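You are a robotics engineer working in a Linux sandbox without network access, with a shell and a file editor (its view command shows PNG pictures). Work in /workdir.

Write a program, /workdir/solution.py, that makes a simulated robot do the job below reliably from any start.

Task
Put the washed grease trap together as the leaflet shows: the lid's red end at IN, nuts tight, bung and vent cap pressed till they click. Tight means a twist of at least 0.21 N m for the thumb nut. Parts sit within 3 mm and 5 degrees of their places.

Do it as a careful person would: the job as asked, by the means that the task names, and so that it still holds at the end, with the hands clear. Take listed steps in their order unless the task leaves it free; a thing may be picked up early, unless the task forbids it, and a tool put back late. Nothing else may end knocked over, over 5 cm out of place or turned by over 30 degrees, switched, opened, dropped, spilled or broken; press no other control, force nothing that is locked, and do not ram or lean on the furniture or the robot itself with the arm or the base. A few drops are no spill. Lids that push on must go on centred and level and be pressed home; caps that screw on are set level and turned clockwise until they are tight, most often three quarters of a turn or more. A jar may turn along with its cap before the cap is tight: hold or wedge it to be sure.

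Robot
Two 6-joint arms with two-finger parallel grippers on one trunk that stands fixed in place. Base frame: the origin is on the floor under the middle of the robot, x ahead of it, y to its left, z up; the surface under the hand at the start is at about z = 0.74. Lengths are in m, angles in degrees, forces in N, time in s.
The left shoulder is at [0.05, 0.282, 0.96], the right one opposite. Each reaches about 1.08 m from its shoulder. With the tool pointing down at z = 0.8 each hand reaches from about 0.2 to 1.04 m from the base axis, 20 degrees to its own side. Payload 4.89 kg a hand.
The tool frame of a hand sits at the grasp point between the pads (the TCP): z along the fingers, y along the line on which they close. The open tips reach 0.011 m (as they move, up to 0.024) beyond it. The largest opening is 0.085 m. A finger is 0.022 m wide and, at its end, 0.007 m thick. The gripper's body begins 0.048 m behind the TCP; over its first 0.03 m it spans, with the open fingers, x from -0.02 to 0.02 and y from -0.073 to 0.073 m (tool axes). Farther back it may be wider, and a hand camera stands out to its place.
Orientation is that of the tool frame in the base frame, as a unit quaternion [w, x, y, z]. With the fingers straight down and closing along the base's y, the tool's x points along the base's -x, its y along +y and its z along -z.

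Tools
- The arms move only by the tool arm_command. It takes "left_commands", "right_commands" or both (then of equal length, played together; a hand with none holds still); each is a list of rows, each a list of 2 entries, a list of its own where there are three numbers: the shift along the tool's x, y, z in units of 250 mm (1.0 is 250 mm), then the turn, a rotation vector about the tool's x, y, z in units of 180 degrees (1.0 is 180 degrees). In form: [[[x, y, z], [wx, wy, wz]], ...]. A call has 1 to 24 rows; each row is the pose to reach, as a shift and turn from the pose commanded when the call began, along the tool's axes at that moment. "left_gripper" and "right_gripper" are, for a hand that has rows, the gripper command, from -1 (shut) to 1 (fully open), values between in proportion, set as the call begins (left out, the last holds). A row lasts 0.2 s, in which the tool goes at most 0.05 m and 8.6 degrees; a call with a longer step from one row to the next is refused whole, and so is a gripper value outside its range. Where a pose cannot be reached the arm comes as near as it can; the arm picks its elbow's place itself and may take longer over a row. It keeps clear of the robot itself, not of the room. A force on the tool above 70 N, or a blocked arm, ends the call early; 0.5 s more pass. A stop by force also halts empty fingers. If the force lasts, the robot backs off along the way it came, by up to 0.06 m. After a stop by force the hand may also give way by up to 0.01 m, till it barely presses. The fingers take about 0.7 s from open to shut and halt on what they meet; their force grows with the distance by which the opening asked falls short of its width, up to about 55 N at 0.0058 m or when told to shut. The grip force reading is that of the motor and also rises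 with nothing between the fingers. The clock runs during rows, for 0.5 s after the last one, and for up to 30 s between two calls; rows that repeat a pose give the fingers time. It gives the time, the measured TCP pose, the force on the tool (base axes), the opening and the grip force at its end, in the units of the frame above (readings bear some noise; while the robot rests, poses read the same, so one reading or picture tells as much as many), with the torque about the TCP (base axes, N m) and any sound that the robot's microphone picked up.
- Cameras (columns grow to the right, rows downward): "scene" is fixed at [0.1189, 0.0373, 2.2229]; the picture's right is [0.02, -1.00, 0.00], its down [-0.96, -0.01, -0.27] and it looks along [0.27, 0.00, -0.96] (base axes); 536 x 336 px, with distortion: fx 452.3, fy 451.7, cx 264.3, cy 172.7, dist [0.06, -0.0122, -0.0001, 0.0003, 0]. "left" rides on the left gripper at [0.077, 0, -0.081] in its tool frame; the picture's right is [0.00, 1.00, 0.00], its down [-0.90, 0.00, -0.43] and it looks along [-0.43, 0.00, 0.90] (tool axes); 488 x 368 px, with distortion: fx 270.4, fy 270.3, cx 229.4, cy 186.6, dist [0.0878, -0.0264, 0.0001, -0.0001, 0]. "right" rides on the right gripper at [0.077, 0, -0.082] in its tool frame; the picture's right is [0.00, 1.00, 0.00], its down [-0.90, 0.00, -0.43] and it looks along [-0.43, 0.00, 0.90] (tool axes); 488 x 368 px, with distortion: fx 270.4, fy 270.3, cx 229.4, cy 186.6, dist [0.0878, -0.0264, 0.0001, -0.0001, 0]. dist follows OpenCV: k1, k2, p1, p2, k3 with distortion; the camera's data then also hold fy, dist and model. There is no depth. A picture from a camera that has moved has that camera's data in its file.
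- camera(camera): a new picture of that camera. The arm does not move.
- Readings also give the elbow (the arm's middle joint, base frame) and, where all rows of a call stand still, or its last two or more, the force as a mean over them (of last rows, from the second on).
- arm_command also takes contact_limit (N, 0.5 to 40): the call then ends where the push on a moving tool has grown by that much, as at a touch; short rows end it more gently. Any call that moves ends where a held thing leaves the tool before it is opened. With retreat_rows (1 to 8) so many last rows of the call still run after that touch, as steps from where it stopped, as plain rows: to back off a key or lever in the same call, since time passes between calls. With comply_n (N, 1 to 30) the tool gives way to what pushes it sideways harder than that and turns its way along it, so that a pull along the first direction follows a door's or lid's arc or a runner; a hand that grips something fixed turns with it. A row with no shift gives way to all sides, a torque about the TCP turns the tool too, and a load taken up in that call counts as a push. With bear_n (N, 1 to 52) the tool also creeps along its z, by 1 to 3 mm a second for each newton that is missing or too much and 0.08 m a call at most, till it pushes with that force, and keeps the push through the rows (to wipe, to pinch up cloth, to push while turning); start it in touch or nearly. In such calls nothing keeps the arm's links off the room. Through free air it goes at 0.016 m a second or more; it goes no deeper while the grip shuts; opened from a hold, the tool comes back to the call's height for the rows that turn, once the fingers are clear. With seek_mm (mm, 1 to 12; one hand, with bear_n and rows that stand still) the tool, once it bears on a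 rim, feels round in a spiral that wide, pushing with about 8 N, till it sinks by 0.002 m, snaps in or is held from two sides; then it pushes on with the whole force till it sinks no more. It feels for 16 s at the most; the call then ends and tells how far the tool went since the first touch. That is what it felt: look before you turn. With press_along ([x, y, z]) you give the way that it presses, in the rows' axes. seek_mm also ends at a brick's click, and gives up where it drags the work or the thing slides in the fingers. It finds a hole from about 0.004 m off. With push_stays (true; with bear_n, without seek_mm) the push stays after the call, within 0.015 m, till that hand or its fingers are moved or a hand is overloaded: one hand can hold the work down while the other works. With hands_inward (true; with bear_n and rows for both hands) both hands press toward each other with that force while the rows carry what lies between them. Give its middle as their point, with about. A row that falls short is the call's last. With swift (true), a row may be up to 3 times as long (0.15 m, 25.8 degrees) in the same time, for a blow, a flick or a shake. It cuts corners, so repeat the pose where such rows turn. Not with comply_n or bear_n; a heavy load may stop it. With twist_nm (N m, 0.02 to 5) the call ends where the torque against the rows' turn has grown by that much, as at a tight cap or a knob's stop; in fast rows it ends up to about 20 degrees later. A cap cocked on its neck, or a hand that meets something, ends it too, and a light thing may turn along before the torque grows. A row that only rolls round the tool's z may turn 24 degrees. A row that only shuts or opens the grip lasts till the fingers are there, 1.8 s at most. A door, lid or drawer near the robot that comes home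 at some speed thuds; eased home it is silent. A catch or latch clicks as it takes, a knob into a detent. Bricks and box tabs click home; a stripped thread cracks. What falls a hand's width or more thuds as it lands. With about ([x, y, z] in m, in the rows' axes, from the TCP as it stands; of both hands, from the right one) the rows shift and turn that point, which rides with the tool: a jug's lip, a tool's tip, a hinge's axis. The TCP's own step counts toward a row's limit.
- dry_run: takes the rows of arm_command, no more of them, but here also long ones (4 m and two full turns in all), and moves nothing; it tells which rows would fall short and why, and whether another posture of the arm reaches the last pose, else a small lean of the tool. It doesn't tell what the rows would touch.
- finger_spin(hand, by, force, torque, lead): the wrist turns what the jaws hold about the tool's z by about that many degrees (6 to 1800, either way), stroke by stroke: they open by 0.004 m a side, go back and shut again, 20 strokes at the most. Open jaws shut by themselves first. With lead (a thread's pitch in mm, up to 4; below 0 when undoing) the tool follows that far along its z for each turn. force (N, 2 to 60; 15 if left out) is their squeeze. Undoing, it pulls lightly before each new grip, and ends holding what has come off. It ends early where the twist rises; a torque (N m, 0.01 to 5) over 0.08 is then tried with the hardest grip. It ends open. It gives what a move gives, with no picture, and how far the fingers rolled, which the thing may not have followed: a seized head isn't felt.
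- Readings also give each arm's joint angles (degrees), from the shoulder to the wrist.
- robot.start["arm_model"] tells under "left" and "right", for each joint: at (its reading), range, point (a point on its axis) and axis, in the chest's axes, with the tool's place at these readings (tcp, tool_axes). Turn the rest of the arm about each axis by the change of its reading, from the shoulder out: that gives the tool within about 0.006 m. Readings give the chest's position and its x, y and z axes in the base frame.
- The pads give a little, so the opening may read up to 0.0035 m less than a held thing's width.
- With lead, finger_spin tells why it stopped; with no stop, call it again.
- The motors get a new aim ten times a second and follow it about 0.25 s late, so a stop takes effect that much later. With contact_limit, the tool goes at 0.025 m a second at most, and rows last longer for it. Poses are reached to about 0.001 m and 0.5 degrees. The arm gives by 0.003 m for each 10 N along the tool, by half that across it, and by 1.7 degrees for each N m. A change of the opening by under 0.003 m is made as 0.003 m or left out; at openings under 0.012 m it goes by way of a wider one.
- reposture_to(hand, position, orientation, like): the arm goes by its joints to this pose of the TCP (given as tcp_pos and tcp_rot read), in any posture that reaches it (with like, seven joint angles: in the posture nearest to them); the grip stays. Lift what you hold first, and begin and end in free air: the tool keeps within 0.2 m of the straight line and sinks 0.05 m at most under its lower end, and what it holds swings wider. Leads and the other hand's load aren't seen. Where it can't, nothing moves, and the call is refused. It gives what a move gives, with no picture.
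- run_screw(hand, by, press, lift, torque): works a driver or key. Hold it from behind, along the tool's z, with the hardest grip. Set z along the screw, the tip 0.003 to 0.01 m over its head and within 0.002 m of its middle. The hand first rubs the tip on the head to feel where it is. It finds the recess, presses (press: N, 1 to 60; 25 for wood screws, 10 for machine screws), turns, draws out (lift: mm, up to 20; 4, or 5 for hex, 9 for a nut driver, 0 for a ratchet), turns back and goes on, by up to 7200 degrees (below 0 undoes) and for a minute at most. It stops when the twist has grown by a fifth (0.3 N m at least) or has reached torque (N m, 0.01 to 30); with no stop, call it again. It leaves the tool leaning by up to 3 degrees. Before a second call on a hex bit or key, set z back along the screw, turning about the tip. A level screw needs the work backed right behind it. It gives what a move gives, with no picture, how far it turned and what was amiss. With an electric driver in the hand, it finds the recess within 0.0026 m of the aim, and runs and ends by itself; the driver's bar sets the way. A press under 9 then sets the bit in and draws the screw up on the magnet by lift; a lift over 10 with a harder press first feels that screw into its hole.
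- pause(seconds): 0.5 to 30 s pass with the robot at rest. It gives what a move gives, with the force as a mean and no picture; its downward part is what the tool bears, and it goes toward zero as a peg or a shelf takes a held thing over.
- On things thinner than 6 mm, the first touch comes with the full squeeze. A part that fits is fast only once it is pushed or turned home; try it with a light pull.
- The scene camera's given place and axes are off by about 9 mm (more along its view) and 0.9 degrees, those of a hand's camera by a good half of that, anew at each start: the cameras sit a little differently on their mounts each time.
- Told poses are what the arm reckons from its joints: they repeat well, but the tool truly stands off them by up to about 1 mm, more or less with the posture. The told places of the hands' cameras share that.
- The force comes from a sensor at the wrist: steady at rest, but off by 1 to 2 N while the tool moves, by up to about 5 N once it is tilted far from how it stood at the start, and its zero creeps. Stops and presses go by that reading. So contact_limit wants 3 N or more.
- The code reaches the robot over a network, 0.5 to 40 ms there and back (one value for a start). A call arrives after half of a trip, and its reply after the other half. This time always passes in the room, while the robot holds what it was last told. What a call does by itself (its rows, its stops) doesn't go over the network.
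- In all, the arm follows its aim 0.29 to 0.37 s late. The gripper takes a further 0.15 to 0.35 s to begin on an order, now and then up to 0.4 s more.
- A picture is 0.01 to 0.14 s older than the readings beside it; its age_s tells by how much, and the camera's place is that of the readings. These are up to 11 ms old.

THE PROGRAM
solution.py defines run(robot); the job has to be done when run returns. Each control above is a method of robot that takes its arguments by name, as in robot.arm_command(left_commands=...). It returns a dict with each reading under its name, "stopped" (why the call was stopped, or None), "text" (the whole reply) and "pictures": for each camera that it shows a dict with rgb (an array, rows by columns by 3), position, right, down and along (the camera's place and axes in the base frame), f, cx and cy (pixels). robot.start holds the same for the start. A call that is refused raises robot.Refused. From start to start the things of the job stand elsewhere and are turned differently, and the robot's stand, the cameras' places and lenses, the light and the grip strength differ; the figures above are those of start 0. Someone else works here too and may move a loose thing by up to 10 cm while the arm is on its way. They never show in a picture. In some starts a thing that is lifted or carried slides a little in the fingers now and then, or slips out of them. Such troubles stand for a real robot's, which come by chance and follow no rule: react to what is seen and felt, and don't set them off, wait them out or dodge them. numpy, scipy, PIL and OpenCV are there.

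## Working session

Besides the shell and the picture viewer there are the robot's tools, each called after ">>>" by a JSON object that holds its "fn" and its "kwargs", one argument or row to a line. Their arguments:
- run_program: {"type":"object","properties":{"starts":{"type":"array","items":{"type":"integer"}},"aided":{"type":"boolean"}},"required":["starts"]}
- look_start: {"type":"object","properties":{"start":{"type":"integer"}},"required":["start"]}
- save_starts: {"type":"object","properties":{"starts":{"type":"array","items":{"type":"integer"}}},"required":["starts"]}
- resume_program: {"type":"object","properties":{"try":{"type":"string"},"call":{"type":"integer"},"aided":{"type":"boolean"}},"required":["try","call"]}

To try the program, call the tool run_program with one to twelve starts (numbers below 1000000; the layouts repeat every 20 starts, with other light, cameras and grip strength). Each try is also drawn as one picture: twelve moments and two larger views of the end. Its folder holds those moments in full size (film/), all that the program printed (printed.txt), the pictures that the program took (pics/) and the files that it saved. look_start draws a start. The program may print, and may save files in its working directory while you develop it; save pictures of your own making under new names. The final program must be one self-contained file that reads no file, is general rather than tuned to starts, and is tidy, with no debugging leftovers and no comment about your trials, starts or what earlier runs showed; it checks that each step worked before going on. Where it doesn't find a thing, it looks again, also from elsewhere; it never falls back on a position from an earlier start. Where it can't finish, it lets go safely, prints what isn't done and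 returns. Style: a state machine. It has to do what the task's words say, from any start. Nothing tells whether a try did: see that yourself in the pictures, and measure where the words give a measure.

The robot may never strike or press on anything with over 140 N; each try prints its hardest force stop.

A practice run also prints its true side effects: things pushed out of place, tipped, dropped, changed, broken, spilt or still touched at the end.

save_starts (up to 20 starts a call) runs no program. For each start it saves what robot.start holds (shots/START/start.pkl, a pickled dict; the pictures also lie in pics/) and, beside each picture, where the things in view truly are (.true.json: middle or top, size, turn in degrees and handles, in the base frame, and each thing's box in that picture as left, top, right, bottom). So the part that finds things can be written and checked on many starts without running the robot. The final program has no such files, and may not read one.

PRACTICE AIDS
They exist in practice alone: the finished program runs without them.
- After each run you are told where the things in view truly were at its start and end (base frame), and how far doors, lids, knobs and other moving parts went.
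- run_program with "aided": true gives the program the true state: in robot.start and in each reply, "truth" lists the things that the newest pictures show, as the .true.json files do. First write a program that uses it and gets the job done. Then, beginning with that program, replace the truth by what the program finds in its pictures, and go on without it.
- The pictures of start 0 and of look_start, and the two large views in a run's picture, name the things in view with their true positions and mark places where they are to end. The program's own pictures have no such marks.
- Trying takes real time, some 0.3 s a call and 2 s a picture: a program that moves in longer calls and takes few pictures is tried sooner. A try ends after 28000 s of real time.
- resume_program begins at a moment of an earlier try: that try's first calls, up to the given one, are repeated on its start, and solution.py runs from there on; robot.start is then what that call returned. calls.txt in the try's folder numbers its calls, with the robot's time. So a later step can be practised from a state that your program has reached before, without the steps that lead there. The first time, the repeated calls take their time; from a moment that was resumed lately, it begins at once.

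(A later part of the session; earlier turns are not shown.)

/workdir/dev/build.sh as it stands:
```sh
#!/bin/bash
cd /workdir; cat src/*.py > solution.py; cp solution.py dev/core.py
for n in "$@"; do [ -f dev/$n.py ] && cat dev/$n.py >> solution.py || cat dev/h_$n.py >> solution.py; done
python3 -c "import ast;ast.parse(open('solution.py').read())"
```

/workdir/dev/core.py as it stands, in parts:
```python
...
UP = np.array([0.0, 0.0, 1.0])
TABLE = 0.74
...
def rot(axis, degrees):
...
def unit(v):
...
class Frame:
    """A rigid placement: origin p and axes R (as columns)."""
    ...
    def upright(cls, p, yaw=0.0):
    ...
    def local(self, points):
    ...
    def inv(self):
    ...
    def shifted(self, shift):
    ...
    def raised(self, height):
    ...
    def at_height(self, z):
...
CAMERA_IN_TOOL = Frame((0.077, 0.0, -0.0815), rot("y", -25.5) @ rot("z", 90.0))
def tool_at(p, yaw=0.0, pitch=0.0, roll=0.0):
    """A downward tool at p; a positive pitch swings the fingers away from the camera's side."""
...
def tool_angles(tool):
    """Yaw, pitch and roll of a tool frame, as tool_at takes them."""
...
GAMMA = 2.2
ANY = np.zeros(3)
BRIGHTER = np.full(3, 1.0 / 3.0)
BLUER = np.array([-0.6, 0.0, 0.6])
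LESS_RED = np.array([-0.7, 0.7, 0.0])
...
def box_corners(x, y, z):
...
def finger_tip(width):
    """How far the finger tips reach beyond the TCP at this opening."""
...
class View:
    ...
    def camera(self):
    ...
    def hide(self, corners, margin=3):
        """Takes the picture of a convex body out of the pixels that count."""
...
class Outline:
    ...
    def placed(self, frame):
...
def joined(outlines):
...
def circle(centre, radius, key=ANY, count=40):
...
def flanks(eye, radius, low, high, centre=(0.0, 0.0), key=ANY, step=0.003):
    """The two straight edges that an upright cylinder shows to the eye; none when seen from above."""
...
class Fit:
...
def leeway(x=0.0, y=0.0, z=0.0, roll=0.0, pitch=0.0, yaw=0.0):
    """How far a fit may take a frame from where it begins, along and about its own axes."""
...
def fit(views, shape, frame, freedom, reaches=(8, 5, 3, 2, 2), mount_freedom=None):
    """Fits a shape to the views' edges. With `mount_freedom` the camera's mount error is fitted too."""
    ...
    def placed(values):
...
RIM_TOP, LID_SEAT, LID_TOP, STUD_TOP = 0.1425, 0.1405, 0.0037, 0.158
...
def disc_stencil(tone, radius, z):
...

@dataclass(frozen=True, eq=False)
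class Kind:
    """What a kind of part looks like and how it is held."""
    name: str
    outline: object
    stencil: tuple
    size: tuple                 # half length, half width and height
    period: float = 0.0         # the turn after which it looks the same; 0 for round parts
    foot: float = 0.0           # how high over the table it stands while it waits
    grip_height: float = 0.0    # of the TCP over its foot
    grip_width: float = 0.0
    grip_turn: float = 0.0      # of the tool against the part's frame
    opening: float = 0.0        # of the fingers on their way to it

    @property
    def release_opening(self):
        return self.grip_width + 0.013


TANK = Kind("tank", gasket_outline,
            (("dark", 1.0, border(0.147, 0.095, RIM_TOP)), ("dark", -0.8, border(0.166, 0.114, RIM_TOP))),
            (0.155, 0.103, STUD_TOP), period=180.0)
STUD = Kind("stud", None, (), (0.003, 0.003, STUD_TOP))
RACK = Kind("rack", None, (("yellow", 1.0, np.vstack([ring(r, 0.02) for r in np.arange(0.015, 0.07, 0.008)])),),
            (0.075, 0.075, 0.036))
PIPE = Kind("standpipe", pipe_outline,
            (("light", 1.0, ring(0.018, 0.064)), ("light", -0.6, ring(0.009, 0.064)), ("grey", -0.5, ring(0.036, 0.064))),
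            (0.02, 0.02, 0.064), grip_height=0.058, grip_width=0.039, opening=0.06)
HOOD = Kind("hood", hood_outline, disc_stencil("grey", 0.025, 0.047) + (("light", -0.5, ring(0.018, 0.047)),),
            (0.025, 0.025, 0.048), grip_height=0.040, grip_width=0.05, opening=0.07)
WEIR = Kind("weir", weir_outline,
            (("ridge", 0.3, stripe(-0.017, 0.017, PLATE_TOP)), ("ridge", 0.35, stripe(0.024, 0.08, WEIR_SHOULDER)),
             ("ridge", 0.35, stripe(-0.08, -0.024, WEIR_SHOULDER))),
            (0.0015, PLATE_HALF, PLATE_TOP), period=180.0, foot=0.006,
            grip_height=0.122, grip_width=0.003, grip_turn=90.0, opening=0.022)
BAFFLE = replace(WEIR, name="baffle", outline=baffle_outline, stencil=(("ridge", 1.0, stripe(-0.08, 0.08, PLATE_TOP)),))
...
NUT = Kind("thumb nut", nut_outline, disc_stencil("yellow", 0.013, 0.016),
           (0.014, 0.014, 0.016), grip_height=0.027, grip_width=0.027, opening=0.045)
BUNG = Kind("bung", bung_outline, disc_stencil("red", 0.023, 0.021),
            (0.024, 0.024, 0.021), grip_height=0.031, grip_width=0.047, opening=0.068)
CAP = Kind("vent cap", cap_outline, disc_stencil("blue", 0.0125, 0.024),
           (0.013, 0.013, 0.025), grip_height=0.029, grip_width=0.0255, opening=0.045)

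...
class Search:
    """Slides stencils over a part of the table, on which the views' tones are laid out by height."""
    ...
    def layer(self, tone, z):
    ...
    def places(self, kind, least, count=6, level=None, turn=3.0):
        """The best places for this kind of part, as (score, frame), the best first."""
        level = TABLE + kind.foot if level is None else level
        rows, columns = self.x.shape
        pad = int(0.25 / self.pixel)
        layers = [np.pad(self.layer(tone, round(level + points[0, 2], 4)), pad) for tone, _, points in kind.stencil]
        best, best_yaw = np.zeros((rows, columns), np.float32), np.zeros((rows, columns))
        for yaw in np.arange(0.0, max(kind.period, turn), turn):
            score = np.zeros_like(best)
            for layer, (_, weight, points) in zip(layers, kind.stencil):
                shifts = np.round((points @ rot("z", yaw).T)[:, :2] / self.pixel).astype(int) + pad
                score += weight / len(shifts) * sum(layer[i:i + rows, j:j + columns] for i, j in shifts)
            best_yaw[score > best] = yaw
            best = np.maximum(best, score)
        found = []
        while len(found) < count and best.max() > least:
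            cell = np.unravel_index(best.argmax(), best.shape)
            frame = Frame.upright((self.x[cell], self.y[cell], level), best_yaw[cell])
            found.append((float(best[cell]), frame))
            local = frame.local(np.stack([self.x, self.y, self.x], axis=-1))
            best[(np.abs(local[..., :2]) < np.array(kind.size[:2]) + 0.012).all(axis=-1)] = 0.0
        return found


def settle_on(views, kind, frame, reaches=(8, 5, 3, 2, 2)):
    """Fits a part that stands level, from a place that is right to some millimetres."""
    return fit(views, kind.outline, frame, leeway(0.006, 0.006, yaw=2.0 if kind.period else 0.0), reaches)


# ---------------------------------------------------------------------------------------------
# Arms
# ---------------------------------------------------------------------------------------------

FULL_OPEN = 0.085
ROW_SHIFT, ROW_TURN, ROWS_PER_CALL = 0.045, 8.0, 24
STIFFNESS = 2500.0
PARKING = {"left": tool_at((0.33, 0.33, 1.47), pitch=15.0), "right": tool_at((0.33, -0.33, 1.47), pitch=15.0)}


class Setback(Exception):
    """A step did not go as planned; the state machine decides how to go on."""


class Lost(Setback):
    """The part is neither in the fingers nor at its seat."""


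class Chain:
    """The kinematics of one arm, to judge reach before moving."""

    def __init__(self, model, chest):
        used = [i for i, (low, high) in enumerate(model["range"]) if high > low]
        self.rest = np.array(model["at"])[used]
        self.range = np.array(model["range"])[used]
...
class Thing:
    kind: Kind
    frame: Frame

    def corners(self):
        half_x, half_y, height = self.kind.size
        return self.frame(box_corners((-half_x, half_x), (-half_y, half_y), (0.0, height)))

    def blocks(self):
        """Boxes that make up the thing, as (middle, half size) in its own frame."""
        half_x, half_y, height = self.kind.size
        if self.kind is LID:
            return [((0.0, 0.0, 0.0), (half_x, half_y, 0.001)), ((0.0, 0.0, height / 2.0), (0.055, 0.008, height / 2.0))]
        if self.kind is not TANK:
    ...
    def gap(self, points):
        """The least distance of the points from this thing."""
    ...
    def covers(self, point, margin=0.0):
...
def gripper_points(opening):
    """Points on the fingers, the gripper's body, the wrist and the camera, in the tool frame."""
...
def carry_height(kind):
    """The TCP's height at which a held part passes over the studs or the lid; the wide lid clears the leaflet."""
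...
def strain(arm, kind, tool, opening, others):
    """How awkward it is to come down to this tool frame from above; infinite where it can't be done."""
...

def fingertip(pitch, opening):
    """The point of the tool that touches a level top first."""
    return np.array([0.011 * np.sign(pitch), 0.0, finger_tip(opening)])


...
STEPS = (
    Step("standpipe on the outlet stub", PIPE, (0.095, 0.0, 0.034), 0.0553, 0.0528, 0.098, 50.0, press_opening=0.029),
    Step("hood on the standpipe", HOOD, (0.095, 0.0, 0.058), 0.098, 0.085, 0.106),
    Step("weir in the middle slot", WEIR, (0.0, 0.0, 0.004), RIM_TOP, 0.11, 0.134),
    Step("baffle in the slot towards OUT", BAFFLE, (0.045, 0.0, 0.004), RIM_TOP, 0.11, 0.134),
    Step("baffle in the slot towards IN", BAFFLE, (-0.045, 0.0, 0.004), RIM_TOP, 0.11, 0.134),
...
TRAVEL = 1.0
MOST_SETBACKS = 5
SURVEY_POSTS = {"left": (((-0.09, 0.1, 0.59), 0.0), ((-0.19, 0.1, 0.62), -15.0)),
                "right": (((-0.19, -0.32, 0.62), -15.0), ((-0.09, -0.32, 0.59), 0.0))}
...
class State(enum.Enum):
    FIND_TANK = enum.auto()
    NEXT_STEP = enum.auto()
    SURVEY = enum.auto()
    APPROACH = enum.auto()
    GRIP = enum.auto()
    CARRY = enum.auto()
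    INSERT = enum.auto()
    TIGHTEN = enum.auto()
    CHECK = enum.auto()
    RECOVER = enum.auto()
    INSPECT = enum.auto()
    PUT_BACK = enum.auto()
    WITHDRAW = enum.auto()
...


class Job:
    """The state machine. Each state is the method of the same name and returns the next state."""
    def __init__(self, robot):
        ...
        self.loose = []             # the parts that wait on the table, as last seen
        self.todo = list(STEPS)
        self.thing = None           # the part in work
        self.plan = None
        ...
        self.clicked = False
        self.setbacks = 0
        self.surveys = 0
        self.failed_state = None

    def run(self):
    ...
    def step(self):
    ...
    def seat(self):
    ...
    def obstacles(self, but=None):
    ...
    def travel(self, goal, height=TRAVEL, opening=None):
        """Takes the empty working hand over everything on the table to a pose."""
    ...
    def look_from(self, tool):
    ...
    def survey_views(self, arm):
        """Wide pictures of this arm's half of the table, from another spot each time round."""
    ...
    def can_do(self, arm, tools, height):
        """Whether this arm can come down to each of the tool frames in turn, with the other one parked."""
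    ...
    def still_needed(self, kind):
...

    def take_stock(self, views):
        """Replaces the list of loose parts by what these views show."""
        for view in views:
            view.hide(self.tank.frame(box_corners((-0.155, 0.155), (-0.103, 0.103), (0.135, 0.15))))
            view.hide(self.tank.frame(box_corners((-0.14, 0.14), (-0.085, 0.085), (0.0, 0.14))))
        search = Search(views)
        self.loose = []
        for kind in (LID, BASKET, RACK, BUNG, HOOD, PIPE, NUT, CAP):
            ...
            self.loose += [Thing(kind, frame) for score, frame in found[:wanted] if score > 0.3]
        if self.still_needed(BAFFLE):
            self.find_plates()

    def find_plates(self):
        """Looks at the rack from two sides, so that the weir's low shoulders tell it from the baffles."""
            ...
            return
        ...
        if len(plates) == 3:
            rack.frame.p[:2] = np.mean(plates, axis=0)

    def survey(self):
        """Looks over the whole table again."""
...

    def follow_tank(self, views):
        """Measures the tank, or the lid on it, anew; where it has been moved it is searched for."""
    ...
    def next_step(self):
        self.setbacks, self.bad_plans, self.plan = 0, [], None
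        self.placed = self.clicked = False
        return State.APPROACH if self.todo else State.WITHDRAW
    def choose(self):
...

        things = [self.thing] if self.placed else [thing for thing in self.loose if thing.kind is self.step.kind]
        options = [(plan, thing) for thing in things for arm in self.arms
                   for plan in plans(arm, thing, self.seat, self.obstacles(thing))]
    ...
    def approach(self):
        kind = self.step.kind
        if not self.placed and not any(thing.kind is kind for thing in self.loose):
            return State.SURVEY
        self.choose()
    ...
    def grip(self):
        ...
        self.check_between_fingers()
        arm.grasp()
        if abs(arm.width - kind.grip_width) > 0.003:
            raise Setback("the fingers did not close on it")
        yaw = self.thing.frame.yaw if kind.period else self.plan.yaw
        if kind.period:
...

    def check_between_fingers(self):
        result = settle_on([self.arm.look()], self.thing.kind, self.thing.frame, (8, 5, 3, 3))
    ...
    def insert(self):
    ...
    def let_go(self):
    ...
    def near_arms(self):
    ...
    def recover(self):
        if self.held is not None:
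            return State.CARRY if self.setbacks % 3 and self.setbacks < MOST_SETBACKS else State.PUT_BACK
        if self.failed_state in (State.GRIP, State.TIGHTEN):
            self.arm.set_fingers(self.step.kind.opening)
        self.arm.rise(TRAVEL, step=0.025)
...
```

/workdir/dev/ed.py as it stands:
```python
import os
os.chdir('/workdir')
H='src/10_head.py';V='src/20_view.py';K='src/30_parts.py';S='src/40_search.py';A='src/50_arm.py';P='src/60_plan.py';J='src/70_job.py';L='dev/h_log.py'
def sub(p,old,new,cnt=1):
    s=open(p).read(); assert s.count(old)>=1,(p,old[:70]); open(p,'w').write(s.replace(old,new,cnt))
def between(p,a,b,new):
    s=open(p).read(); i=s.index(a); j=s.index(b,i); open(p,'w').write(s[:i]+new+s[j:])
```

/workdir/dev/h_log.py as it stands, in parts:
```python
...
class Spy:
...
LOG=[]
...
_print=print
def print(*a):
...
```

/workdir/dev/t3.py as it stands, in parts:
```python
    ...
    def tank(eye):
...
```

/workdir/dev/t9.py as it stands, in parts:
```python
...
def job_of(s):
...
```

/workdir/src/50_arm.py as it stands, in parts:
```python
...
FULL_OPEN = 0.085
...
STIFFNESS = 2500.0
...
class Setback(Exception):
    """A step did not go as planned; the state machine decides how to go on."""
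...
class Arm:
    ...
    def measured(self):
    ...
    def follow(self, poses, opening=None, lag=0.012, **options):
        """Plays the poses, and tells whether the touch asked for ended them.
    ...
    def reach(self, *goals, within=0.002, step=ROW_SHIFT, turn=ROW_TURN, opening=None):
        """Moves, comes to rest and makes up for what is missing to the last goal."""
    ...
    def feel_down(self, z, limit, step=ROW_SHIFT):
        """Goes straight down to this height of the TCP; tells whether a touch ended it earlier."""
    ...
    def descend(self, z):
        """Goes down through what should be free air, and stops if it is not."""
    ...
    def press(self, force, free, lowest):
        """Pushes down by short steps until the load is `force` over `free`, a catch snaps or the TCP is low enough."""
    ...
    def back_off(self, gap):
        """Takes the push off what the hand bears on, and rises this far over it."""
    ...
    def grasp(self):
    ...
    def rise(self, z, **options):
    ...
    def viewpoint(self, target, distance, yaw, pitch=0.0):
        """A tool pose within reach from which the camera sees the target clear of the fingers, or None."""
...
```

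```bash
cd /workdir; cat > solution.py <<'E'
import numpy as np
H='left'
def run(robot):
    def cmd(zs,op=None):
        k={H+'_commands':[[[0,0,-z/.25],[0,0,0]] for z in zs]}
        return robot.arm_command(**k)
    p=np.array(robot.start[H+'_tcp_pos'])
    def g(r): return f"z={(r[H+'_tcp_pos'][2]-p[2])*1e3:.0f} w={r[H+'_width']*1e3:.1f}/{r[H+'_grasp_force']:.0f} F={r[H+'_contact_force']} {r['stopped']}"
    for i in range(9):
        r=cmd([.008]); T=[t for t in robot.camera(camera=H)['truth'] if 'weir' in t['name'] or 'holder' in t['name']]
        print(g(r),[(t['centre'][2],t['tilt']) for t in T])
        if r['stopped']: break
E
```

```text
(no output)
```

>>> {"fn": "resume_program", "kwargs": {
  "try": "021_start408",
  "call": 124,
  "aided": true
}}

```text
start 408: the program ran to its end; ended at 208 s after 18 calls; force stops 0; side effects: trap weir is still touched; picture: runs/023_start408/film.png
truly, at the start (base frame, m): grease trap tank middle [0.473, 0.267, 0.819], turned -93.0 degrees; baffle plate middle [0.549, -0.168, 0.811], turned -111.0 degrees; weir plate middle [0.564, -0.129, 0.811], turned -111.0 degrees; baffle plate middle [0.535, -0.206, 0.811], turned -111.0 degrees; scrap basket middle [0.491, 0.005, 0.787], turned 104.0 degrees; standpipe middle [0.338, -0.206, 0.772], turned 87.0 degrees; pipe hood middle [0.286, -0.107, 0.764], turned -4.0 degrees; grease trap lid middle [0.393, 0.603, 0.764], turned 1.0 degrees; thumb nut middle [0.271, 0.388, 0.748], turned 153.0 degrees; thumb nut middle [0.321, 0.218, 0.748], turned 27.0 degrees; thumb nut middle [0.254, 0.267, 0.748], turned 180.0 degrees; thumb nut middle [0.319, 0.159, 0.748], turned -178.0 degrees; inspection bung middle [0.286, 0.1, 0.75], turned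 82.0 degrees; vent cap middle [0.239, 0.163, 0.752], turned -166.0 degrees; baffle holder middle [0.55, -0.167, 0.758], turned -111.0 degrees; grease trap leaflet middle [0.733, 0.19, 0.873], turned -85.0 degrees
truly, at the end (base frame, m): grease trap tank middle [0.473, 0.267, 0.819], turned -93.0 degrees; baffle plate middle [0.549, -0.168, 0.811], turned -111.0 degrees; weir plate middle [0.564, -0.129, 0.883], turned -111.0 degrees; baffle plate middle [0.535, -0.206, 0.811], turned -111.0 degrees; scrap basket middle [0.491, 0.005, 0.787], turned 104.0 degrees; pipe hood middle [0.469, 0.172, 0.822], turned 53.0 degrees; grease trap lid middle [0.393, 0.603, 0.764], turned 1.0 degrees; thumb nut middle [0.321, 0.218, 0.748], turned 27.0 degrees; thumb nut middle [0.254, 0.267, 0.748], turned 180.0 degrees; thumb nut middle [0.319, 0.159, 0.748], turned -178.0 degrees; inspection bung middle [0.286, 0.1, 0.75], turned 82.0 degrees; vent cap middle [0.239, 0.163, 0.752], turned -166.0 degrees; baffle holder middle [0.55, -0.167, 0.758], turned -111.0 degrees; filter cup middle [0.485, -0.32, 0.755], turned -90.0 degrees; bearing ring middle [0.375, -0.28, 0.744], turned -90.0 degrees; bearing ring middle [0.375, -0.35, 0.744], turned -90.0 degrees
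z=8 w=2.7/56 F=[0.7, 0.1, -1.2] None [(0.819, 0), (0.758, 0)]
z=16 w=2.7/56 F=[1.1, 0.2, -1.5] None [(0.827, 0), (0.758, 0)]
z=24 w=2.7/56 F=[1.1, 1.2, -1.1] None [(0.835, 0), (0.758, 0)]
z=33 w=2.7/56 F=[0.9, 0.7, -0.3] None [(0.843, 0), (0.758, 0)]
z=40 w=2.7/56 F=[1.3, 0.6, -1.3] None [(0.851, 0), (0.758, 0)]
z=48 w=2.7/56 F=[0.7, 0.8, -0.4] None [(0.859, 0), (0.758, 0)]
z=56 w=2.7/56 F=[0.7, 1.1, -1.0] None [(0.867, 0), (0.758, 0)]
z=64 w=2.7/56 F=[1.5, 0.2, -2.5] None [(0.875, 0), (0.758, 0)]
z=72 w=2.7/56 F=[1.3, 0.8, -1.5] None [(0.883, 0), (0.758, 0)]
```

```bash
cd /workdir
cat > /tmp/e.py <<'E'
from ed import *
between(A,"    def press(self","    def back_off",'''    def press(self, force, free, lowest):
        """Pushes straight down until the load is `force` over `free`, a catch snaps or the TCP is low enough.

        It goes by short steps, and gives way to the side load that the arm's own give builds up.
        """
        for _ in range(36):
            load = (self.load - free)[0]
            side = np.sign(load[:2]) * np.maximum(np.abs(load[:2]) - 1.5, 0.0)
            if load[2] > force - 0.5 and not (force > 20.0 and side.any()):
                return
            if self.measured.p[2] < lowest or "snap" in self.sounds:
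                return
            down = np.clip((force - load[2]) / STIFFNESS, 0.0004 if force > load[2] else 0.0, 0.003)
            self.follow([self.tool.shifted((*np.clip(0.4 * side / STIFFNESS, -0.001, 0.001), -down))] * 2, lag=np.inf)

''')
E
dev/py /tmp/e.py
cat > dev/h_res.py <<'E'
# resume harness: builds the Job from truth; define go(J) in the next file
def run(robot):
    global SPY,JOB
    SPY=Spy(robot); JOB=Job(SPY); JOB.verbose=True; JOB.now=''
    for a in JOB.arms: a.camera_in_tool=CAMERA_IN_TOOL if 0 else a.camera_in_tool
    try: go(JOB)
    except Exception: _print(traceback.format_exc()[-900:])
    finally:
        open('log.txt','w').write('\n'.join(LOG)+'\n')
        out=[]
        for v in SPY.pics:
            d=dict(vars(v)); d['light']=cv2.imencode('.png',(255*d['light']**(1/GAMMA)+.5).astype(np.uint8))[1]; d['free']=cv2.imencode('.png',d['free'])[1]
            for k in('told','tool'): d[k]=(d[k].p,d[k].R)
            out.append(d)
        pickle.dump(out,open('views.pkl','wb'))
E
cat > dev/x1.py <<'E'
def go(J):
    a=J.arms[1]; free=a.load; free[0]=(0,0,0) if 0 else free[0]
    f=a.follow
    def g(*x,**k):
        o=f(*x,**k); _print(f"{a.measured.p*1e3} F={a.load[0]} {a.sounds.strip()}"); return o
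    a.follow=g
    a.feel_down(a.tool.p[2]-.045,4.)
    a.press(50.,free,0)
    if 'snap' not in a.sounds: a.press(62.,free,0)
    a.back_off(.03)
    _print([(t['name'],t['centre'],t['tilt']) for t in J.robot.camera(camera='right')['truth'] if 'cap' in t['name'] or 'lid' in t['name']])
E
dev/build.sh log res x1
```

```text
(no output)
```

>>> {"fn": "resume_program", "kwargs": {
  "try": "021_start408",
  "call": 733,
  "aided": true
}}

```text
start 408: the program crashed; ended at 1056 s after 0 calls; force stops 0; side effects: none; picture: runs/024_start408/film.png
truly, at the start (base frame, m): grease trap tank middle [0.473, 0.267, 0.819], turned -93.0 degrees; baffle plate middle [0.549, -0.168, 0.811], turned -111.0 degrees; weir plate middle [0.564, -0.129, 0.811], turned -111.0 degrees; baffle plate middle [0.535, -0.206, 0.811], turned -111.0 degrees; scrap basket middle [0.491, 0.005, 0.787], turned 104.0 degrees; standpipe middle [0.338, -0.206, 0.772], turned 87.0 degrees; pipe hood middle [0.286, -0.107, 0.764], turned -4.0 degrees; grease trap lid middle [0.393, 0.603, 0.764], turned 1.0 degrees; thumb nut middle [0.271, 0.388, 0.748], turned 153.0 degrees; thumb nut middle [0.321, 0.218, 0.748], turned 27.0 degrees; thumb nut middle [0.254, 0.267, 0.748], turned 180.0 degrees; thumb nut middle [0.319, 0.159, 0.748], turned -178.0 degrees; inspection bung middle [0.286, 0.1, 0.75], turned 82.0 degrees; vent cap middle [0.239, 0.163, 0.752], turned -166.0 degrees; baffle holder middle [0.55, -0.167, 0.758], turned -111.0 degrees; grease trap leaflet middle [0.733, 0.19, 0.873], turned -85.0 degrees
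truly, at the end (base frame, m): grease trap tank middle [0.473, 0.267, 0.819], turned -93.0 degrees; baffle plate middle [0.48, 0.305, 0.745], turned -109.0 degrees; weir plate middle [0.584, -0.043, 0.776], turned -87.0 degrees; baffle plate middle [0.534, -0.208, 0.811], turned -111.0 degrees; scrap basket middle [0.489, 0.01, 0.787], turned 105.0 degrees; pipe hood middle [0.469, 0.172, 0.822], turned 53.0 degrees; grease trap lid middle [0.393, 0.603, 0.764], turned 1.0 degrees; thumb nut middle [0.271, 0.388, 0.748], turned 153.0 degrees; thumb nut middle [0.321, 0.218, 0.748], turned 27.0 degrees; thumb nut middle [0.254, 0.267, 0.748], turned 180.0 degrees; thumb nut middle [0.319, 0.159, 0.748], turned -178.0 degrees; inspection bung middle [0.286, 0.1, 0.75], turned 82.0 degrees; vent cap middle [0.239, 0.163, 0.752], turned -166.0 degrees
Traceback (most recent call last):
  File "solution.py", line 1655, in run
    SPY=Spy(robot); JOB=Job(SPY); JOB.verbose=True; JOB.now=''
                        ~~~^^^^^
  File "solution.py", line 1069, in __init__
    self.arms = [Arm(robot, hand, chest) for hand in HANDS]
                 ~~~^^^^^^^^^^^^^^^^^^^^
  File "solution.py", line 699, in __init__
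    self.camera_in_tool = self.tool.inv() @ View.told_place(robot.start["pictures"][name])
                                                            ~~~~~~~~~~~~~~~~~~~~~~~^^^^^^
KeyError: 'left'
```

```bash
cd /workdir
cat > /tmp/e.py <<'E'
from ed import *
sub(K,'''@dataclass(frozen=True, eq=False)
class Kind:''','''@dataclass(frozen=True, eq=False)
class Body:
    """A small round part as a stack of barrels, to know it again when it has fallen and lies anyhow."""
    tone: str
    key: np.ndarray
    barrels: tuple              # radius, bottom and top of each; the fingers take the first one
    bore: float                 # the radius of the opening in its foot
    tilts: tuple                # of its axis, in the ways that it can come to rest

    def lying(self, tilt):
        """Its frame when it rests with its top tilted towards x and its middle over the origin."""
        sin, cos = np.sin(np.radians(tilt)), np.cos(np.radians(tilt))
        lowest = min(z * cos - radius * abs(sin) for radius, *ends in self.barrels for z in ends)
        return Frame((-sin * max(top for _, _, top in self.barrels) / 2.0, 0.0, -lowest), rot("y", tilt))

    def outline(self, tilt, eye):
        pose = self.lying(tilt)
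        eye, edges = pose.local(eye), []
        for radius, low, high in self.barrels:
            edges.append(flanks(eye, radius, low, high, key=self.key))
            for z, in_sight in ((low, eye[2] < low), (high, eye[2] > high)):
                edges.append((far_side if in_sight else near_side)(circle((0.0, 0.0, z), radius, self.key), eye))
        edges = joined(edges)
        rays = edges.points[:, None] + np.linspace(-0.04, 0.04, 41)[:, None] * unit(eye - edges.points)[:, None]
        r, z = np.hypot(rays[..., 0], rays[..., 1]), rays[..., 2]
        inside = sum((r < radius - 5e-4) & (low + 5e-4 < z) & (z < high - 5e-4) for radius, low, high in self.barrels)
        edges = edges[~inside.any(axis=1)]
        if self.bore and eye[2] < -0.3 * np.hypot(*eye[:2]):
            edges += circle((0.0, 0.0, 0.0), self.bore, BRIGHTER, 24)
        return edges.placed(pose)


@dataclass(frozen=True, eq=False)
class Kind:''')
sub(K,'''    opening: float = 0.0        # of the fingers on their way to it
''','''    opening: float = 0.0        # of the fingers on their way to it
    body: Body = None
''')
sub(K,'''grip_width=0.039, opening=0.06)''','''grip_width=0.039, opening=0.06,
            body=Body("light", ANY, ((0.02, 0.0, 0.064),), 0.0, (0.0, 90.0)))''')
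sub(K,'''grip_width=0.05, opening=0.07)''','''grip_width=0.05, opening=0.07,
            body=Body("grey", ANY, ((0.0248, 0.0, 0.047),), 0.0215, (0.0, 90.0, 180.0)))''')
sub(K,'''grip_width=0.027, opening=0.045)''','''grip_width=0.027, opening=0.045,
           body=Body("yellow", BLUER, ((0.0133, 0.0065, 0.016), (0.006, 0.0, 0.0065)), 0.0032, (0.0, 40.0, 90.0, 180.0)))''')
sub(K,'''grip_width=0.047, opening=0.068)''','''grip_width=0.047, opening=0.068,
            body=Body("red", LESS_RED, ((0.0233, 0.0075, 0.021), (0.018, 0.0, 0.0075)), 0.0, (0.0, 90.0, 180.0)))''')
sub(K,'''grip_width=0.0255, opening=0.045)''','''grip_width=0.0255, opening=0.045,
           body=Body("blue", -BLUER, ((0.0127, 0.0, 0.0215), (0.008, 0.0215, 0.025)), 0.007, (0.0, 90.0, 180.0)))''')

sub(S,'''        return found


def settle_on''','''        return found

    def blobs(self, kind, level, count=8):
        """Places where something has the colour and about the size of a small round part."""
        radius = kind.size[0]
        blob = replace(kind, stencil=disc_stencil(kind.body.tone, radius, 0.8 * radius))
        return [frame for _, frame in self.places(blob, 0.25, count, level)]

    def clear_spots(self, far_end, count=6):
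        """The places with the most bare table around them, up to this distance ahead of the robot."""
        bare = self.layer("table", TABLE) > 0.7
        room = ndimage.distance_transform_edt(np.pad(bare, 1))[1:-1, 1:-1] * self.pixel * (self.x < far_end)
        spots = []
        while len(spots) < count and room.max() > 0.04:
            cell = np.unravel_index(room.argmax(), room.shape)
            spots.append((float(room[cell]), Frame((self.x[cell], self.y[cell], TABLE))))
            room[np.hypot(self.x - self.x[cell], self.y - self.y[cell]) < 0.09] = 0.0
        return spots


def how_it_lies(views, kind, place):
    """The best fit of a small round part in any of its ways to rest near this place, and its tilt."""
    options = []
    for tilt in kind.body.tilts:
        shape, lies = functools.partial(kind.body.outline, tilt), tilt % 180.0 > 0.0
        for heading in np.arange(0.0, 360.0, 30.0 if lies else 360.0):
            options.append((fit(views, shape, Frame.upright(place.p, heading),
                                leeway(0.006, 0.006, yaw=15.0 * lies), (9, 6, 4, 3, 2, 2)), tilt))
    return max(options, key=lambda option: option[0].count * (2.0 * option[0].score - 1.0))


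def settle_on''')

sub(P,'''    kind: Kind
    frame: Frame

    def corners''','''    kind: Kind
    frame: Frame
    tilt: float = 0.0           # of a fallen part's top towards the frame's x

    def corners''')
sub(P,'''def fingertip(pitch''','''def clamp(kind, tilt, new_tilt, pitch):
    """Tool frames that hold a small round part at both of its tilts with the pads clear of the ground, or None."""
    before, after = kind.body.lying(tilt), kind.body.lying(new_tilt)
    turn, (_, low, high), tip = after @ before.inv(), kind.body.barrels[0], finger_tip(kind.grip_width)
    tool = tool_at((0.0, 0.0, 0.0), 0.0, pitch)
    band = before(np.linspace(low, high, 10)[:, None] * UP)
    places = band.mean(axis=0) + box_corners(np.arange(-0.04, 0.04, 0.001), (0.0,), np.arange(0.0, 0.04, 0.001))
    corners = places[:, None] + tool([(-0.011, 0.0, tip), (0.011, 0.0, tip)])
    clear = np.minimum(corners[..., 2], turn(corners)[..., 2]).min(axis=1) > 0.0022
    on_pad = tool.local(band - places[:, None]) - (0.0, 0.0, tip - 0.016)
    covered = (np.abs(on_pad) < (0.01, 1.0, 0.015)).all(axis=-1).mean(axis=1) * (high - low)
    best = np.argmax(clear * (1.0 + covered - np.linalg.norm(on_pad.mean(axis=1), axis=-1)))
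    if not clear[best] or covered[best] < 0.004:
        return None
    return tool.shifted(places[best]), turn @ tool.shifted(places[best])


def turnings(arms, thing, new_tilt, spots, others):
    """Ways to set a small round part down at a clear spot with a new tilt: the arm, its two poses and the spot."""
    def cost(arm, tool, opening):
        heading = rot("z", arm.chain.heading(tool))[:, 0]
        return strain(arm, kind, tool, opening, others) - 12.0 * tool.R[:, 2] @ heading

    kind, takes = thing.kind, []
    for side, pitch in itertools.product((1.0, -1.0), np.arange(-60.0, 50.0, 10.0)):
        new_pitch = pitch + side * (thing.tilt - new_tilt)
        tools = clamp(kind, side * thing.tilt, side * new_tilt, pitch) if -65.0 < new_pitch < 45.0 else None
        yaws = (90.0 - 90.0 * side,) if thing.tilt % 180.0 else np.arange(0.0, 360.0, 30.0)
        for arm, yaw in itertools.product(arms, yaws) if tools else ():
            take = thing.frame @ Frame.upright((0.0, 0.0, 0.0), yaw) @ tools[0]
            lean = max(abs(pitch + 10.0), abs(new_pitch + 10.0))
            takes.append((cost(arm, take, kind.opening) + 0.3 * lean, arm, take, tools[1]))
    for _, arm, take, put in sorted((take for take in takes if np.isfinite(take[0])), key=lambda take: take[0])[:12]:
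        stands = [(room, Frame.upright(spot.p, yaw)) for room, spot in spots for yaw in np.arange(0.0, 360.0, 30.0)]
        costs = [cost(arm, stand @ put, kind.opening) - 200.0 * min(room, 0.09) + 30.0 * np.linalg.norm(stand.p - others[0].frame.p)
                 for room, stand in stands]
        if np.isfinite(min(costs, default=np.inf)):
            stand = stands[int(np.argmin(costs))][1]
            yield arm, take, stand @ put, stand


def fingertip(pitch''')

sub(J,'''    SURVEY = enum.auto()
''','''    SURVEY = enum.auto()
    EXAMINE = enum.auto()
    TURN_OVER = enum.auto()
''')
sub(J,'''        self.todo = list(STEPS)
''','''        self.leads = []             # places where a part that has gone astray may lie
        self.spots = []             # places where there is room to set a part down
        self.todo = list(STEPS)
''')
sub(J,'''        self.setbacks = 0
        self.surveys = 0
''','''        self.setbacks = 0
        self.turns = 0
        self.surveys = 0
''')
between(J,"    def take_stock(self","        search = Search(views)\n",'''    def take_stock(self, views):
        """Replaces the list of loose parts by what these views show."""
        for view in views:
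            view.hide(self.tank.frame(box_corners((-0.155, 0.155), (-0.103, 0.103), (0.135, 0.15))))
            view.hide(self.tank.frame(box_corners((-0.14, 0.14), (-0.085, 0.085), (0.0, 0.14))))
''')
sub(J,'''        if self.still_needed(BAFFLE):
            self.find_plates()
''','''        self.spots = search.clear_spots(self.tank.frame.p[0] + 0.08)
        if self.still_needed(BAFFLE):
            self.find_plates()
        return search
''')
sub(J,'''            rack.frame.p[:2] = np.mean(plates, axis=0)
''','''            rack.frame.p[:2] = np.mean(plates, axis=0)
            self.loose = [thing for thing in self.loose if thing.kind is not NUT or not rack.covers(thing.frame.p)]
''')
between(J,"    def survey(self):","    def follow_tank",'''    def waiting(self):
        return [thing for thing in self.loose if thing.kind is self.step.kind]

    def survey(self):
        """Looks over the whole table again. A small part at a new place may have fallen, so it is only a lead."""
        kind, known = self.step.kind, self.waiting()
        self.surveys += 1
        views = [view for arm in self.near_arms() for view in self.survey_views(arm)]
        self.follow_tank(views)
        on_lid = self.blobs_on_lid(views) if kind.body and self.lid_is_on else []
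        search = self.take_stock(views)
        self.leads = []
        if kind.body:
            strays = [thing for thing in self.waiting() if not any(old.covers(thing.frame.p) for old in known)]
            self.loose = [thing for thing in self.loose if thing not in strays]
            blobs = [frame for frame in search.blobs(kind, TABLE)
                     if not any(thing.gap(frame.p[None] + 0.002 * UP) < 0.004 for thing in self.loose + strays)
                     and np.abs(self.tank.frame.local(frame.p)[:2] / (0.175, 0.09)).max() > 1.0]
            origin = (self.thing or self.tank).frame.p
            self.leads = ([thing.frame for thing in strays] + on_lid
                          + sorted(blobs, key=lambda frame: np.linalg.norm(frame.p - origin)))[:MOST_LEADS]
        return State.EXAMINE

    def blobs_on_lid(self, views):
        lid = self.tank.frame.raised(LID_SEAT + LID_TOP)
        fitted = [Thing(step.kind, self.tank.frame @ Frame(step.seat)) for step in STEPS
                  if step not in self.todo and step.seat[2] > 0.1 and step.kind.body]
        blobs = Search(views, lid.p[:2] + [[-0.2], [0.2]]).blobs(self.step.kind, lid.p[2])
        return [frame for frame in blobs if self.tank.covers(frame.p) and not any(part.covers(frame.p) for part in fitted)]

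    def examine(self):
        """Follows up the leads until there are enough parts: what lies there, and which way up?"""
        kind = self.step.kind
        if not self.leads or len(self.waiting()) >= self.still_needed(kind):
            if not self.waiting():
                raise Setback(f"the {kind.name} is not in sight")
            return State.APPROACH
        place = self.leads.pop(0)
        views = self.close_views(place((0.0, 0.0, 0.6 * kind.size[0])))
        for blob in Search(views, place.p[:2] + [[-0.06], [0.06]], 0.001).blobs(kind, place.p[2], 1):
            result, tilt = how_it_lies(views, kind, blob)
            if result.score > 0.6 and not any(thing.covers(result.frame.p) for thing in self.waiting()):
                self.thing = Thing(kind, result.frame, tilt)
                if tilt:
                    return State.TURN_OVER
                self.loose.append(self.thing)
        return State.EXAMINE

    def close_views(self, target):
        """Up to three pictures of a point from different sides, each from as near and as low as there is room."""
        def usable(tool):
            sight = np.linspace(target, tool(CAMERA_IN_TOOL.p), 40)[3:]
            return (min(thing.gap(sight) for thing in self.obstacles()) > 0.006
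                    and min(thing.gap(tool(gripper_points(FULL_OPEN))) for thing in self.obstacles()) > 0.025
                    and self.can_do(arm, [tool], TRAVEL + 0.05))

        views = []
        for arm in sorted(self.arms, key=lambda arm: np.linalg.norm(target - arm.chain.base)):
            for yaw in np.array([0.0, -75.0, 75.0, -130.0, 130.0]) + 15.0 * (self.surveys % 3 - 1):
                tools = (arm.viewpoint(target, distance, yaw, pitch)
                         for pitch in (22.0, 5.0, -13.0) for distance in (0.19, 0.25, 0.32))
                tool = next((tool for tool in tools if tool and usable(tool)), None)
                if tool:
                    views.append(self.look_from(tool))
                if len(views) == 3:
                    return views
        return views

    def turn_over(self):
        """Turns a fallen part a quarter turn nearer to upright, or else moves it to where there is more room."""
        thing, kind = self.thing, self.step.kind
        self.turns += 1
        ways = (way for tilt in sorted({max(thing.tilt - 90.0, 0.0), thing.tilt})
                for way in turnings(self.arms, thing, tilt, self.spots, self.obstacles(thing)))
        way = next((way for way in ways if self.can_do(way[0], way[1:3], carry_height(kind))), None)
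        if way is None or self.turns > MOST_TURNS:
            raise Setback(f"neither hand can set the {kind.name} upright")
        self.set_aside(*way)
        return State.EXAMINE

    def set_aside(self, arm, take, put, spot):
        kind = self.step.kind
        self.travel(take.raised(kind.size[2] + 0.02), opening=kind.opening)
        arm.descend(take.p[2] + 0.003)
        arm.reach(take, within=0.001)
        self.close_on_part()
        self.held, self.taken_at = take.inv() @ self.thing.frame, arm.measured
        self.loose = [thing for thing in self.loose if thing is not self.thing]
        arm.rise(carry_height(kind), step=0.015)
        arm.reach(put.at_height(carry_height(kind)), step=0.03, turn=6.0)
        arm.descend(put.p[2] + 0.025)
        arm.feel_down(put.p[2] - 0.004, 3.0, 0.002)
        self.let_go()
        self.leads.insert(0, spot)

''')
sub(J,'''        self.setbacks, self.bad_plans, self.plan = 0, [], None
''','''        self.setbacks, self.turns, self.bad_plans, self.plan = 0, 0, [], None
''')
sub(J,'''        things = [self.thing] if self.placed else [thing for thing in self.loose if thing.kind is self.step.kind]
''','''        things = [self.thing] if self.placed else self.waiting()
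''')
sub(J,'''        if not self.placed and not any(thing.kind is kind for thing in self.loose):
''','''        if not self.placed and not self.waiting():
''')
sub(J,'''        arm.grasp()
        if abs(arm.width - kind.grip_width) > 0.003:
            raise Setback("the fingers did not close on it")
''','''        self.close_on_part()
''')
sub(J,'''    def check_between_fingers''','''    def close_on_part(self):
        self.arm.grasp()
        if abs(self.arm.width - self.step.kind.grip_width) > 0.003:
            raise Setback("the fingers did not close on it")

    def check_between_fingers''')
sub(J,'''            return State.CARRY if self.setbacks % 3 and self.setbacks < MOST_SETBACKS else State.PUT_BACK
        if self.failed_state in (State.GRIP, State.TIGHTEN):
''','''            again = self.failed_state is not State.TURN_OVER and self.setbacks % 3 and self.setbacks < MOST_SETBACKS
            return State.CARRY if again else State.PUT_BACK
        if self.failed_state in (State.APPROACH, State.GRIP):
            self.loose = [thing for thing in self.loose if thing is not self.thing]
        if self.failed_state in (State.GRIP, State.TIGHTEN, State.TURN_OVER):
''')
sub(J,"MOST_SETBACKS = 5\n","MOST_SETBACKS, MOST_LEADS, MOST_TURNS = 8, 4, 8\n")
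E
dev/py /tmp/e.py && dev/build.sh log
cat > /tmp/v.py <<'E'
from t9 import *
for k in (NUT,CAP,BUNG,HOOD,PIPE):
    for t,n in ((180,90),(90,0),(40,0),(0,90),(90,180)):
        if t not in k.body.tilts or n not in k.body.tilts: continue
        o=[]
        for side in (1,-1):
            for p in np.arange(-60,50,10.):
                q=p+side*(t-n)
                if -65<q<45:
                    c=clamp(k,side*t,side*n,p)
                    if c:
                        lo=[x(gripper_points(k.opening))[:,2].min()*1e3 for x in c]
                        o.append(f"{p:.0f}>{tool_angles(c[1])[1]:.0f}({lo[0]:.0f},{lo[1]:.0f})")
        print(k.name,t,n,' '.join(o[:8]))
vs=load('021_start402'); J=job_of(2)
views=[v for v in vs if 779<v.t<793]
J.todo=J.todo[8:]; J.follow_tank(views); print(J.tank.frame.p)
print('lid',[f.p for f in J.blobs_on_lid(views)])
s=J.take_stock(views); print([(t.kind.name,t.frame.p) for t in J.loose]); print([f.p for f in s.blobs(NUT,TABLE)]); print([(round(r,3),f.p) for r,f in J.spots])
t0=time.time(); th=Thing(NUT,Frame((0.345,-0.01,TABLE)),180.)
for new in (90.,180.):
  for arm,take,put,spot in itertools.islice(turnings(J.arms,th,new,J.spots,J.obstacles()),3): print(new,arm.name,tool_angles(take),tool_angles(put),spot.p,time.time()-t0)
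cv2.imwrite('/workdir/dev/a.png',cv2.resize((s.layer('table',TABLE)[::-1,::-1]*255).astype(np.uint8),None,fx=2,fy=2))
E
dev/py /tmp/v.py
```

```text
thumb nut 180 90 
thumb nut 90 0 -60>30(4,5) -50>40(4,4) 30>-60(5,4) 40>-50(4,4)
thumb nut 40 0 -60>-20(4,4) -50>-10(4,4) -40>-0(5,5) -30>10(4,5) -20>20(4,4) -10>30(5,4) 0>40(9,4) -20>-60(5,4)
thumb nut 0 90 30>-60(5,4) 40>-50(4,4) -60>30(4,5) -50>40(4,4)
thumb nut 90 180 
vent cap 180 90 -60>30(4,4) -50>40(4,4) 30>-60(5,4) 40>-50(4,4)
vent cap 90 0 -60>30(4,4) -50>40(4,4) 30>-60(4,3) 40>-50(4,4)
vent cap 0 90 30>-60(4,4) 40>-50(4,4) -60>30(3,4) -50>40(4,4)
vent cap 90 180 30>-60(4,4) 40>-50(4,4) -60>30(4,5) -50>40(4,4)
bung 180 90 -60>30(5,15) -50>40(6,12) 30>-60(7,7) 40>-50(7,9)
bung 90 0 -60>30(8,7) -50>40(8,6) 30>-60(11,5) 40>-50(9,6)
bung 0 90 30>-60(7,8) 40>-50(6,8) -60>30(5,11) -50>40(6,9)
bung 90 180 30>-60(15,5) 40>-50(12,6) -60>30(7,7) -50>40(9,7)
hood 180 90 -60>30(10,9) -50>40(8,9) 30>-60(7,10) 40>-50(8,9)
hood 90 0 -60>30(10,7) -50>40(9,8) 30>-60(9,10) 40>-50(9,8)
hood 0 90 30>-60(7,10) 40>-50(8,9) -60>30(10,9) -50>40(8,9)
hood 90 180 30>-60(9,10) 40>-50(9,8) -60>30(10,7) -50>40(9,8)
standpipe 90 0 -60>30(5,16) -50>40(5,14) 30>-60(6,17) 40>-50(5,15)
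standpipe 0 90 30>-60(16,5) 40>-50(14,5) -60>30(17,6) -50>40(15,5)Traceback (most recent call last):
  File "/tmp/v.py", line 17, in <module>
    J.todo=J.todo[8:]; J.follow_tank(views); print(J.tank.frame.p)
                       ~~~~~~~~~~~~~^^^^^^^
  File "/workdir/dev/core.py", line 1476, in follow_tank
    raise Setback("the tank is not where it was")
core.Setback: the tank is not where it was
```

View /workdir/dev/a.png

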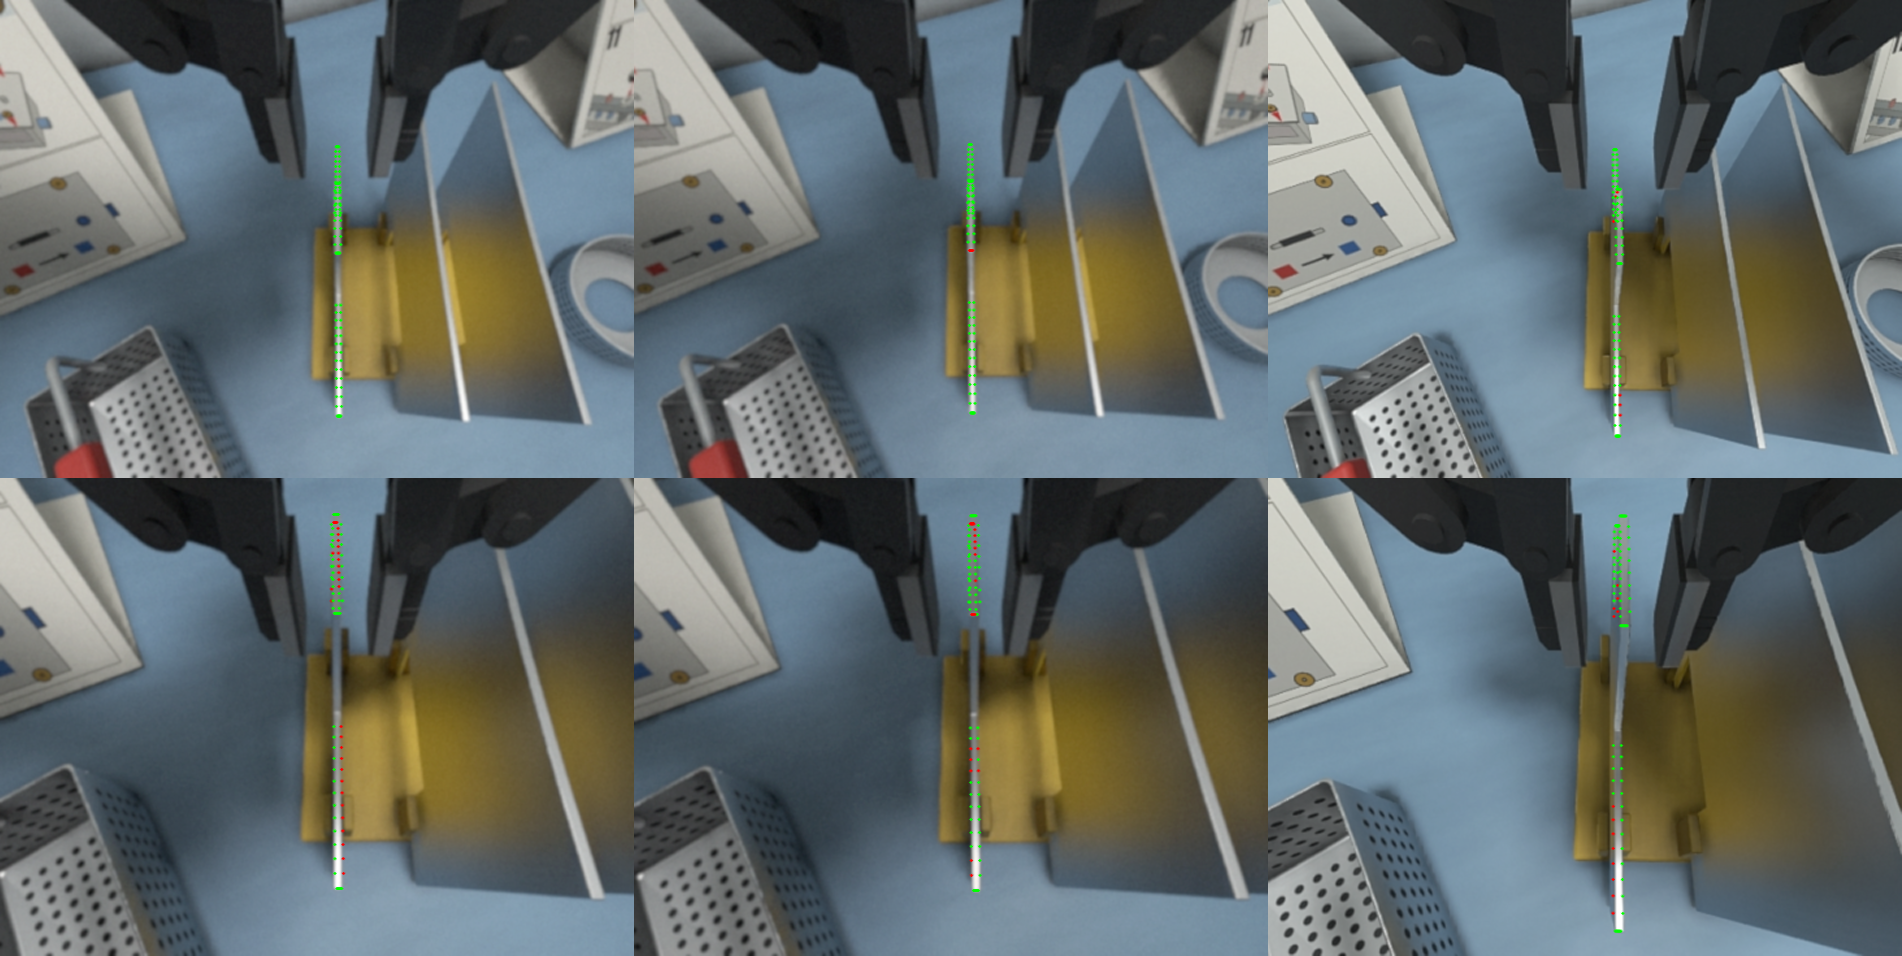

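```bash
cd /workdir; cat > /tmp/e.py <<'E'
from ed import *
sub(P,"np.arange(-0.04, 0.04, 0.001), (0.0,), np.arange(0.0, 0.04, 0.001))","np.arange(-0.03, 0.03, 5e-4), (0.0,), np.arange(0.0, 0.03, 5e-4))")
sub(P,".min(axis=1) > 0.0022",".min(axis=1) > 0.002")
sub(P,"< (0.01, 1.0, 0.015))","< (0.0105, 1.0, 0.0155))")
E
dev/py /tmp/e.py && dev/build.sh log; sed -i 's/views=\[v for v in vs/views=[unmask(v) for v in vs/; s/for k in (NUT,CAP,BUNG,HOOD,PIPE)/for k in (NUT,)/' /tmp/v.py; dev/py /tmp/v.py
```

```text
thumb nut 180 90 -60>30(3,4)
thumb nut 90 0 -60>30(3,4) -50>40(4,4) 30>-60(4,3) 40>-50(4,4)
thumb nut 40 0 -60>-20(4,4) -50>-10(3,4) -40>-0(4,4) -30>10(4,4) -20>20(4,4) -10>30(5,4) 0>40(7,4) -20>-60(4,3)
thumb nut 0 90 30>-60(4,3) 40>-50(4,4) -60>30(3,4) -50>40(4,4)
thumb nut 90 180 30>-60(4,3)
[0.46 0.07 0.74]
lid []
[('rack', array([ 0.5 , -0.32,  0.74])), ('bung', array([ 0.27, -0.03,  0.74])), ('thumb nut', array([0.22, 0.21, 0.74])), ('thumb nut', array([0.28, 0.17, 0.74])), ('vent cap', array([ 0.23, -0.15,  0.74]))]
[array([0.22, 0.21, 0.74]), array([ 0.35, -0.03,  0.74]), array([0.28, 0.17, 0.74]), array([ 0.55, -0.36,  0.74]), array([ 0.46, -0.38,  0.74]), array([ 0.45, -0.29,  0.74]), array([ 0.54, -0.28,  0.74]), array([ 0.55, -0.33,  0.74])]
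[(0.18, array([0.38, 0.4 , 0.74])), (0.172, array([0.47, 0.41, 0.74])), (0.129, array([0.54, 0.46, 0.74])), (0.127, array([0.54, 0.37, 0.74])), (0.125, array([0.32, 0.33, 0.74])), (0.117, array([ 0.31, -0.3 ,  0.74]))]
90.0 right [180. -60.   0.] [60. 30. -0.] [0.32 0.33 0.74] 0.8567821979522705
90.0 left [180. -60.   0.] [ 0. 30.  0.] [0.54 0.37 0.74] 1.33077073097229
180.0 right [180. -40.   0.] [-150.  -40.    0.] [0.32 0.33 0.74] 5.137980699539185
180.0 right [180. -40.   0.] [-150.  -40.    0.] [0.32 0.33 0.74] 5.855037450790405
180.0 left [180. -40.   0.] [-150.  -40.    0.] [0.54 0.37 0.74] 6.370226144790649
```

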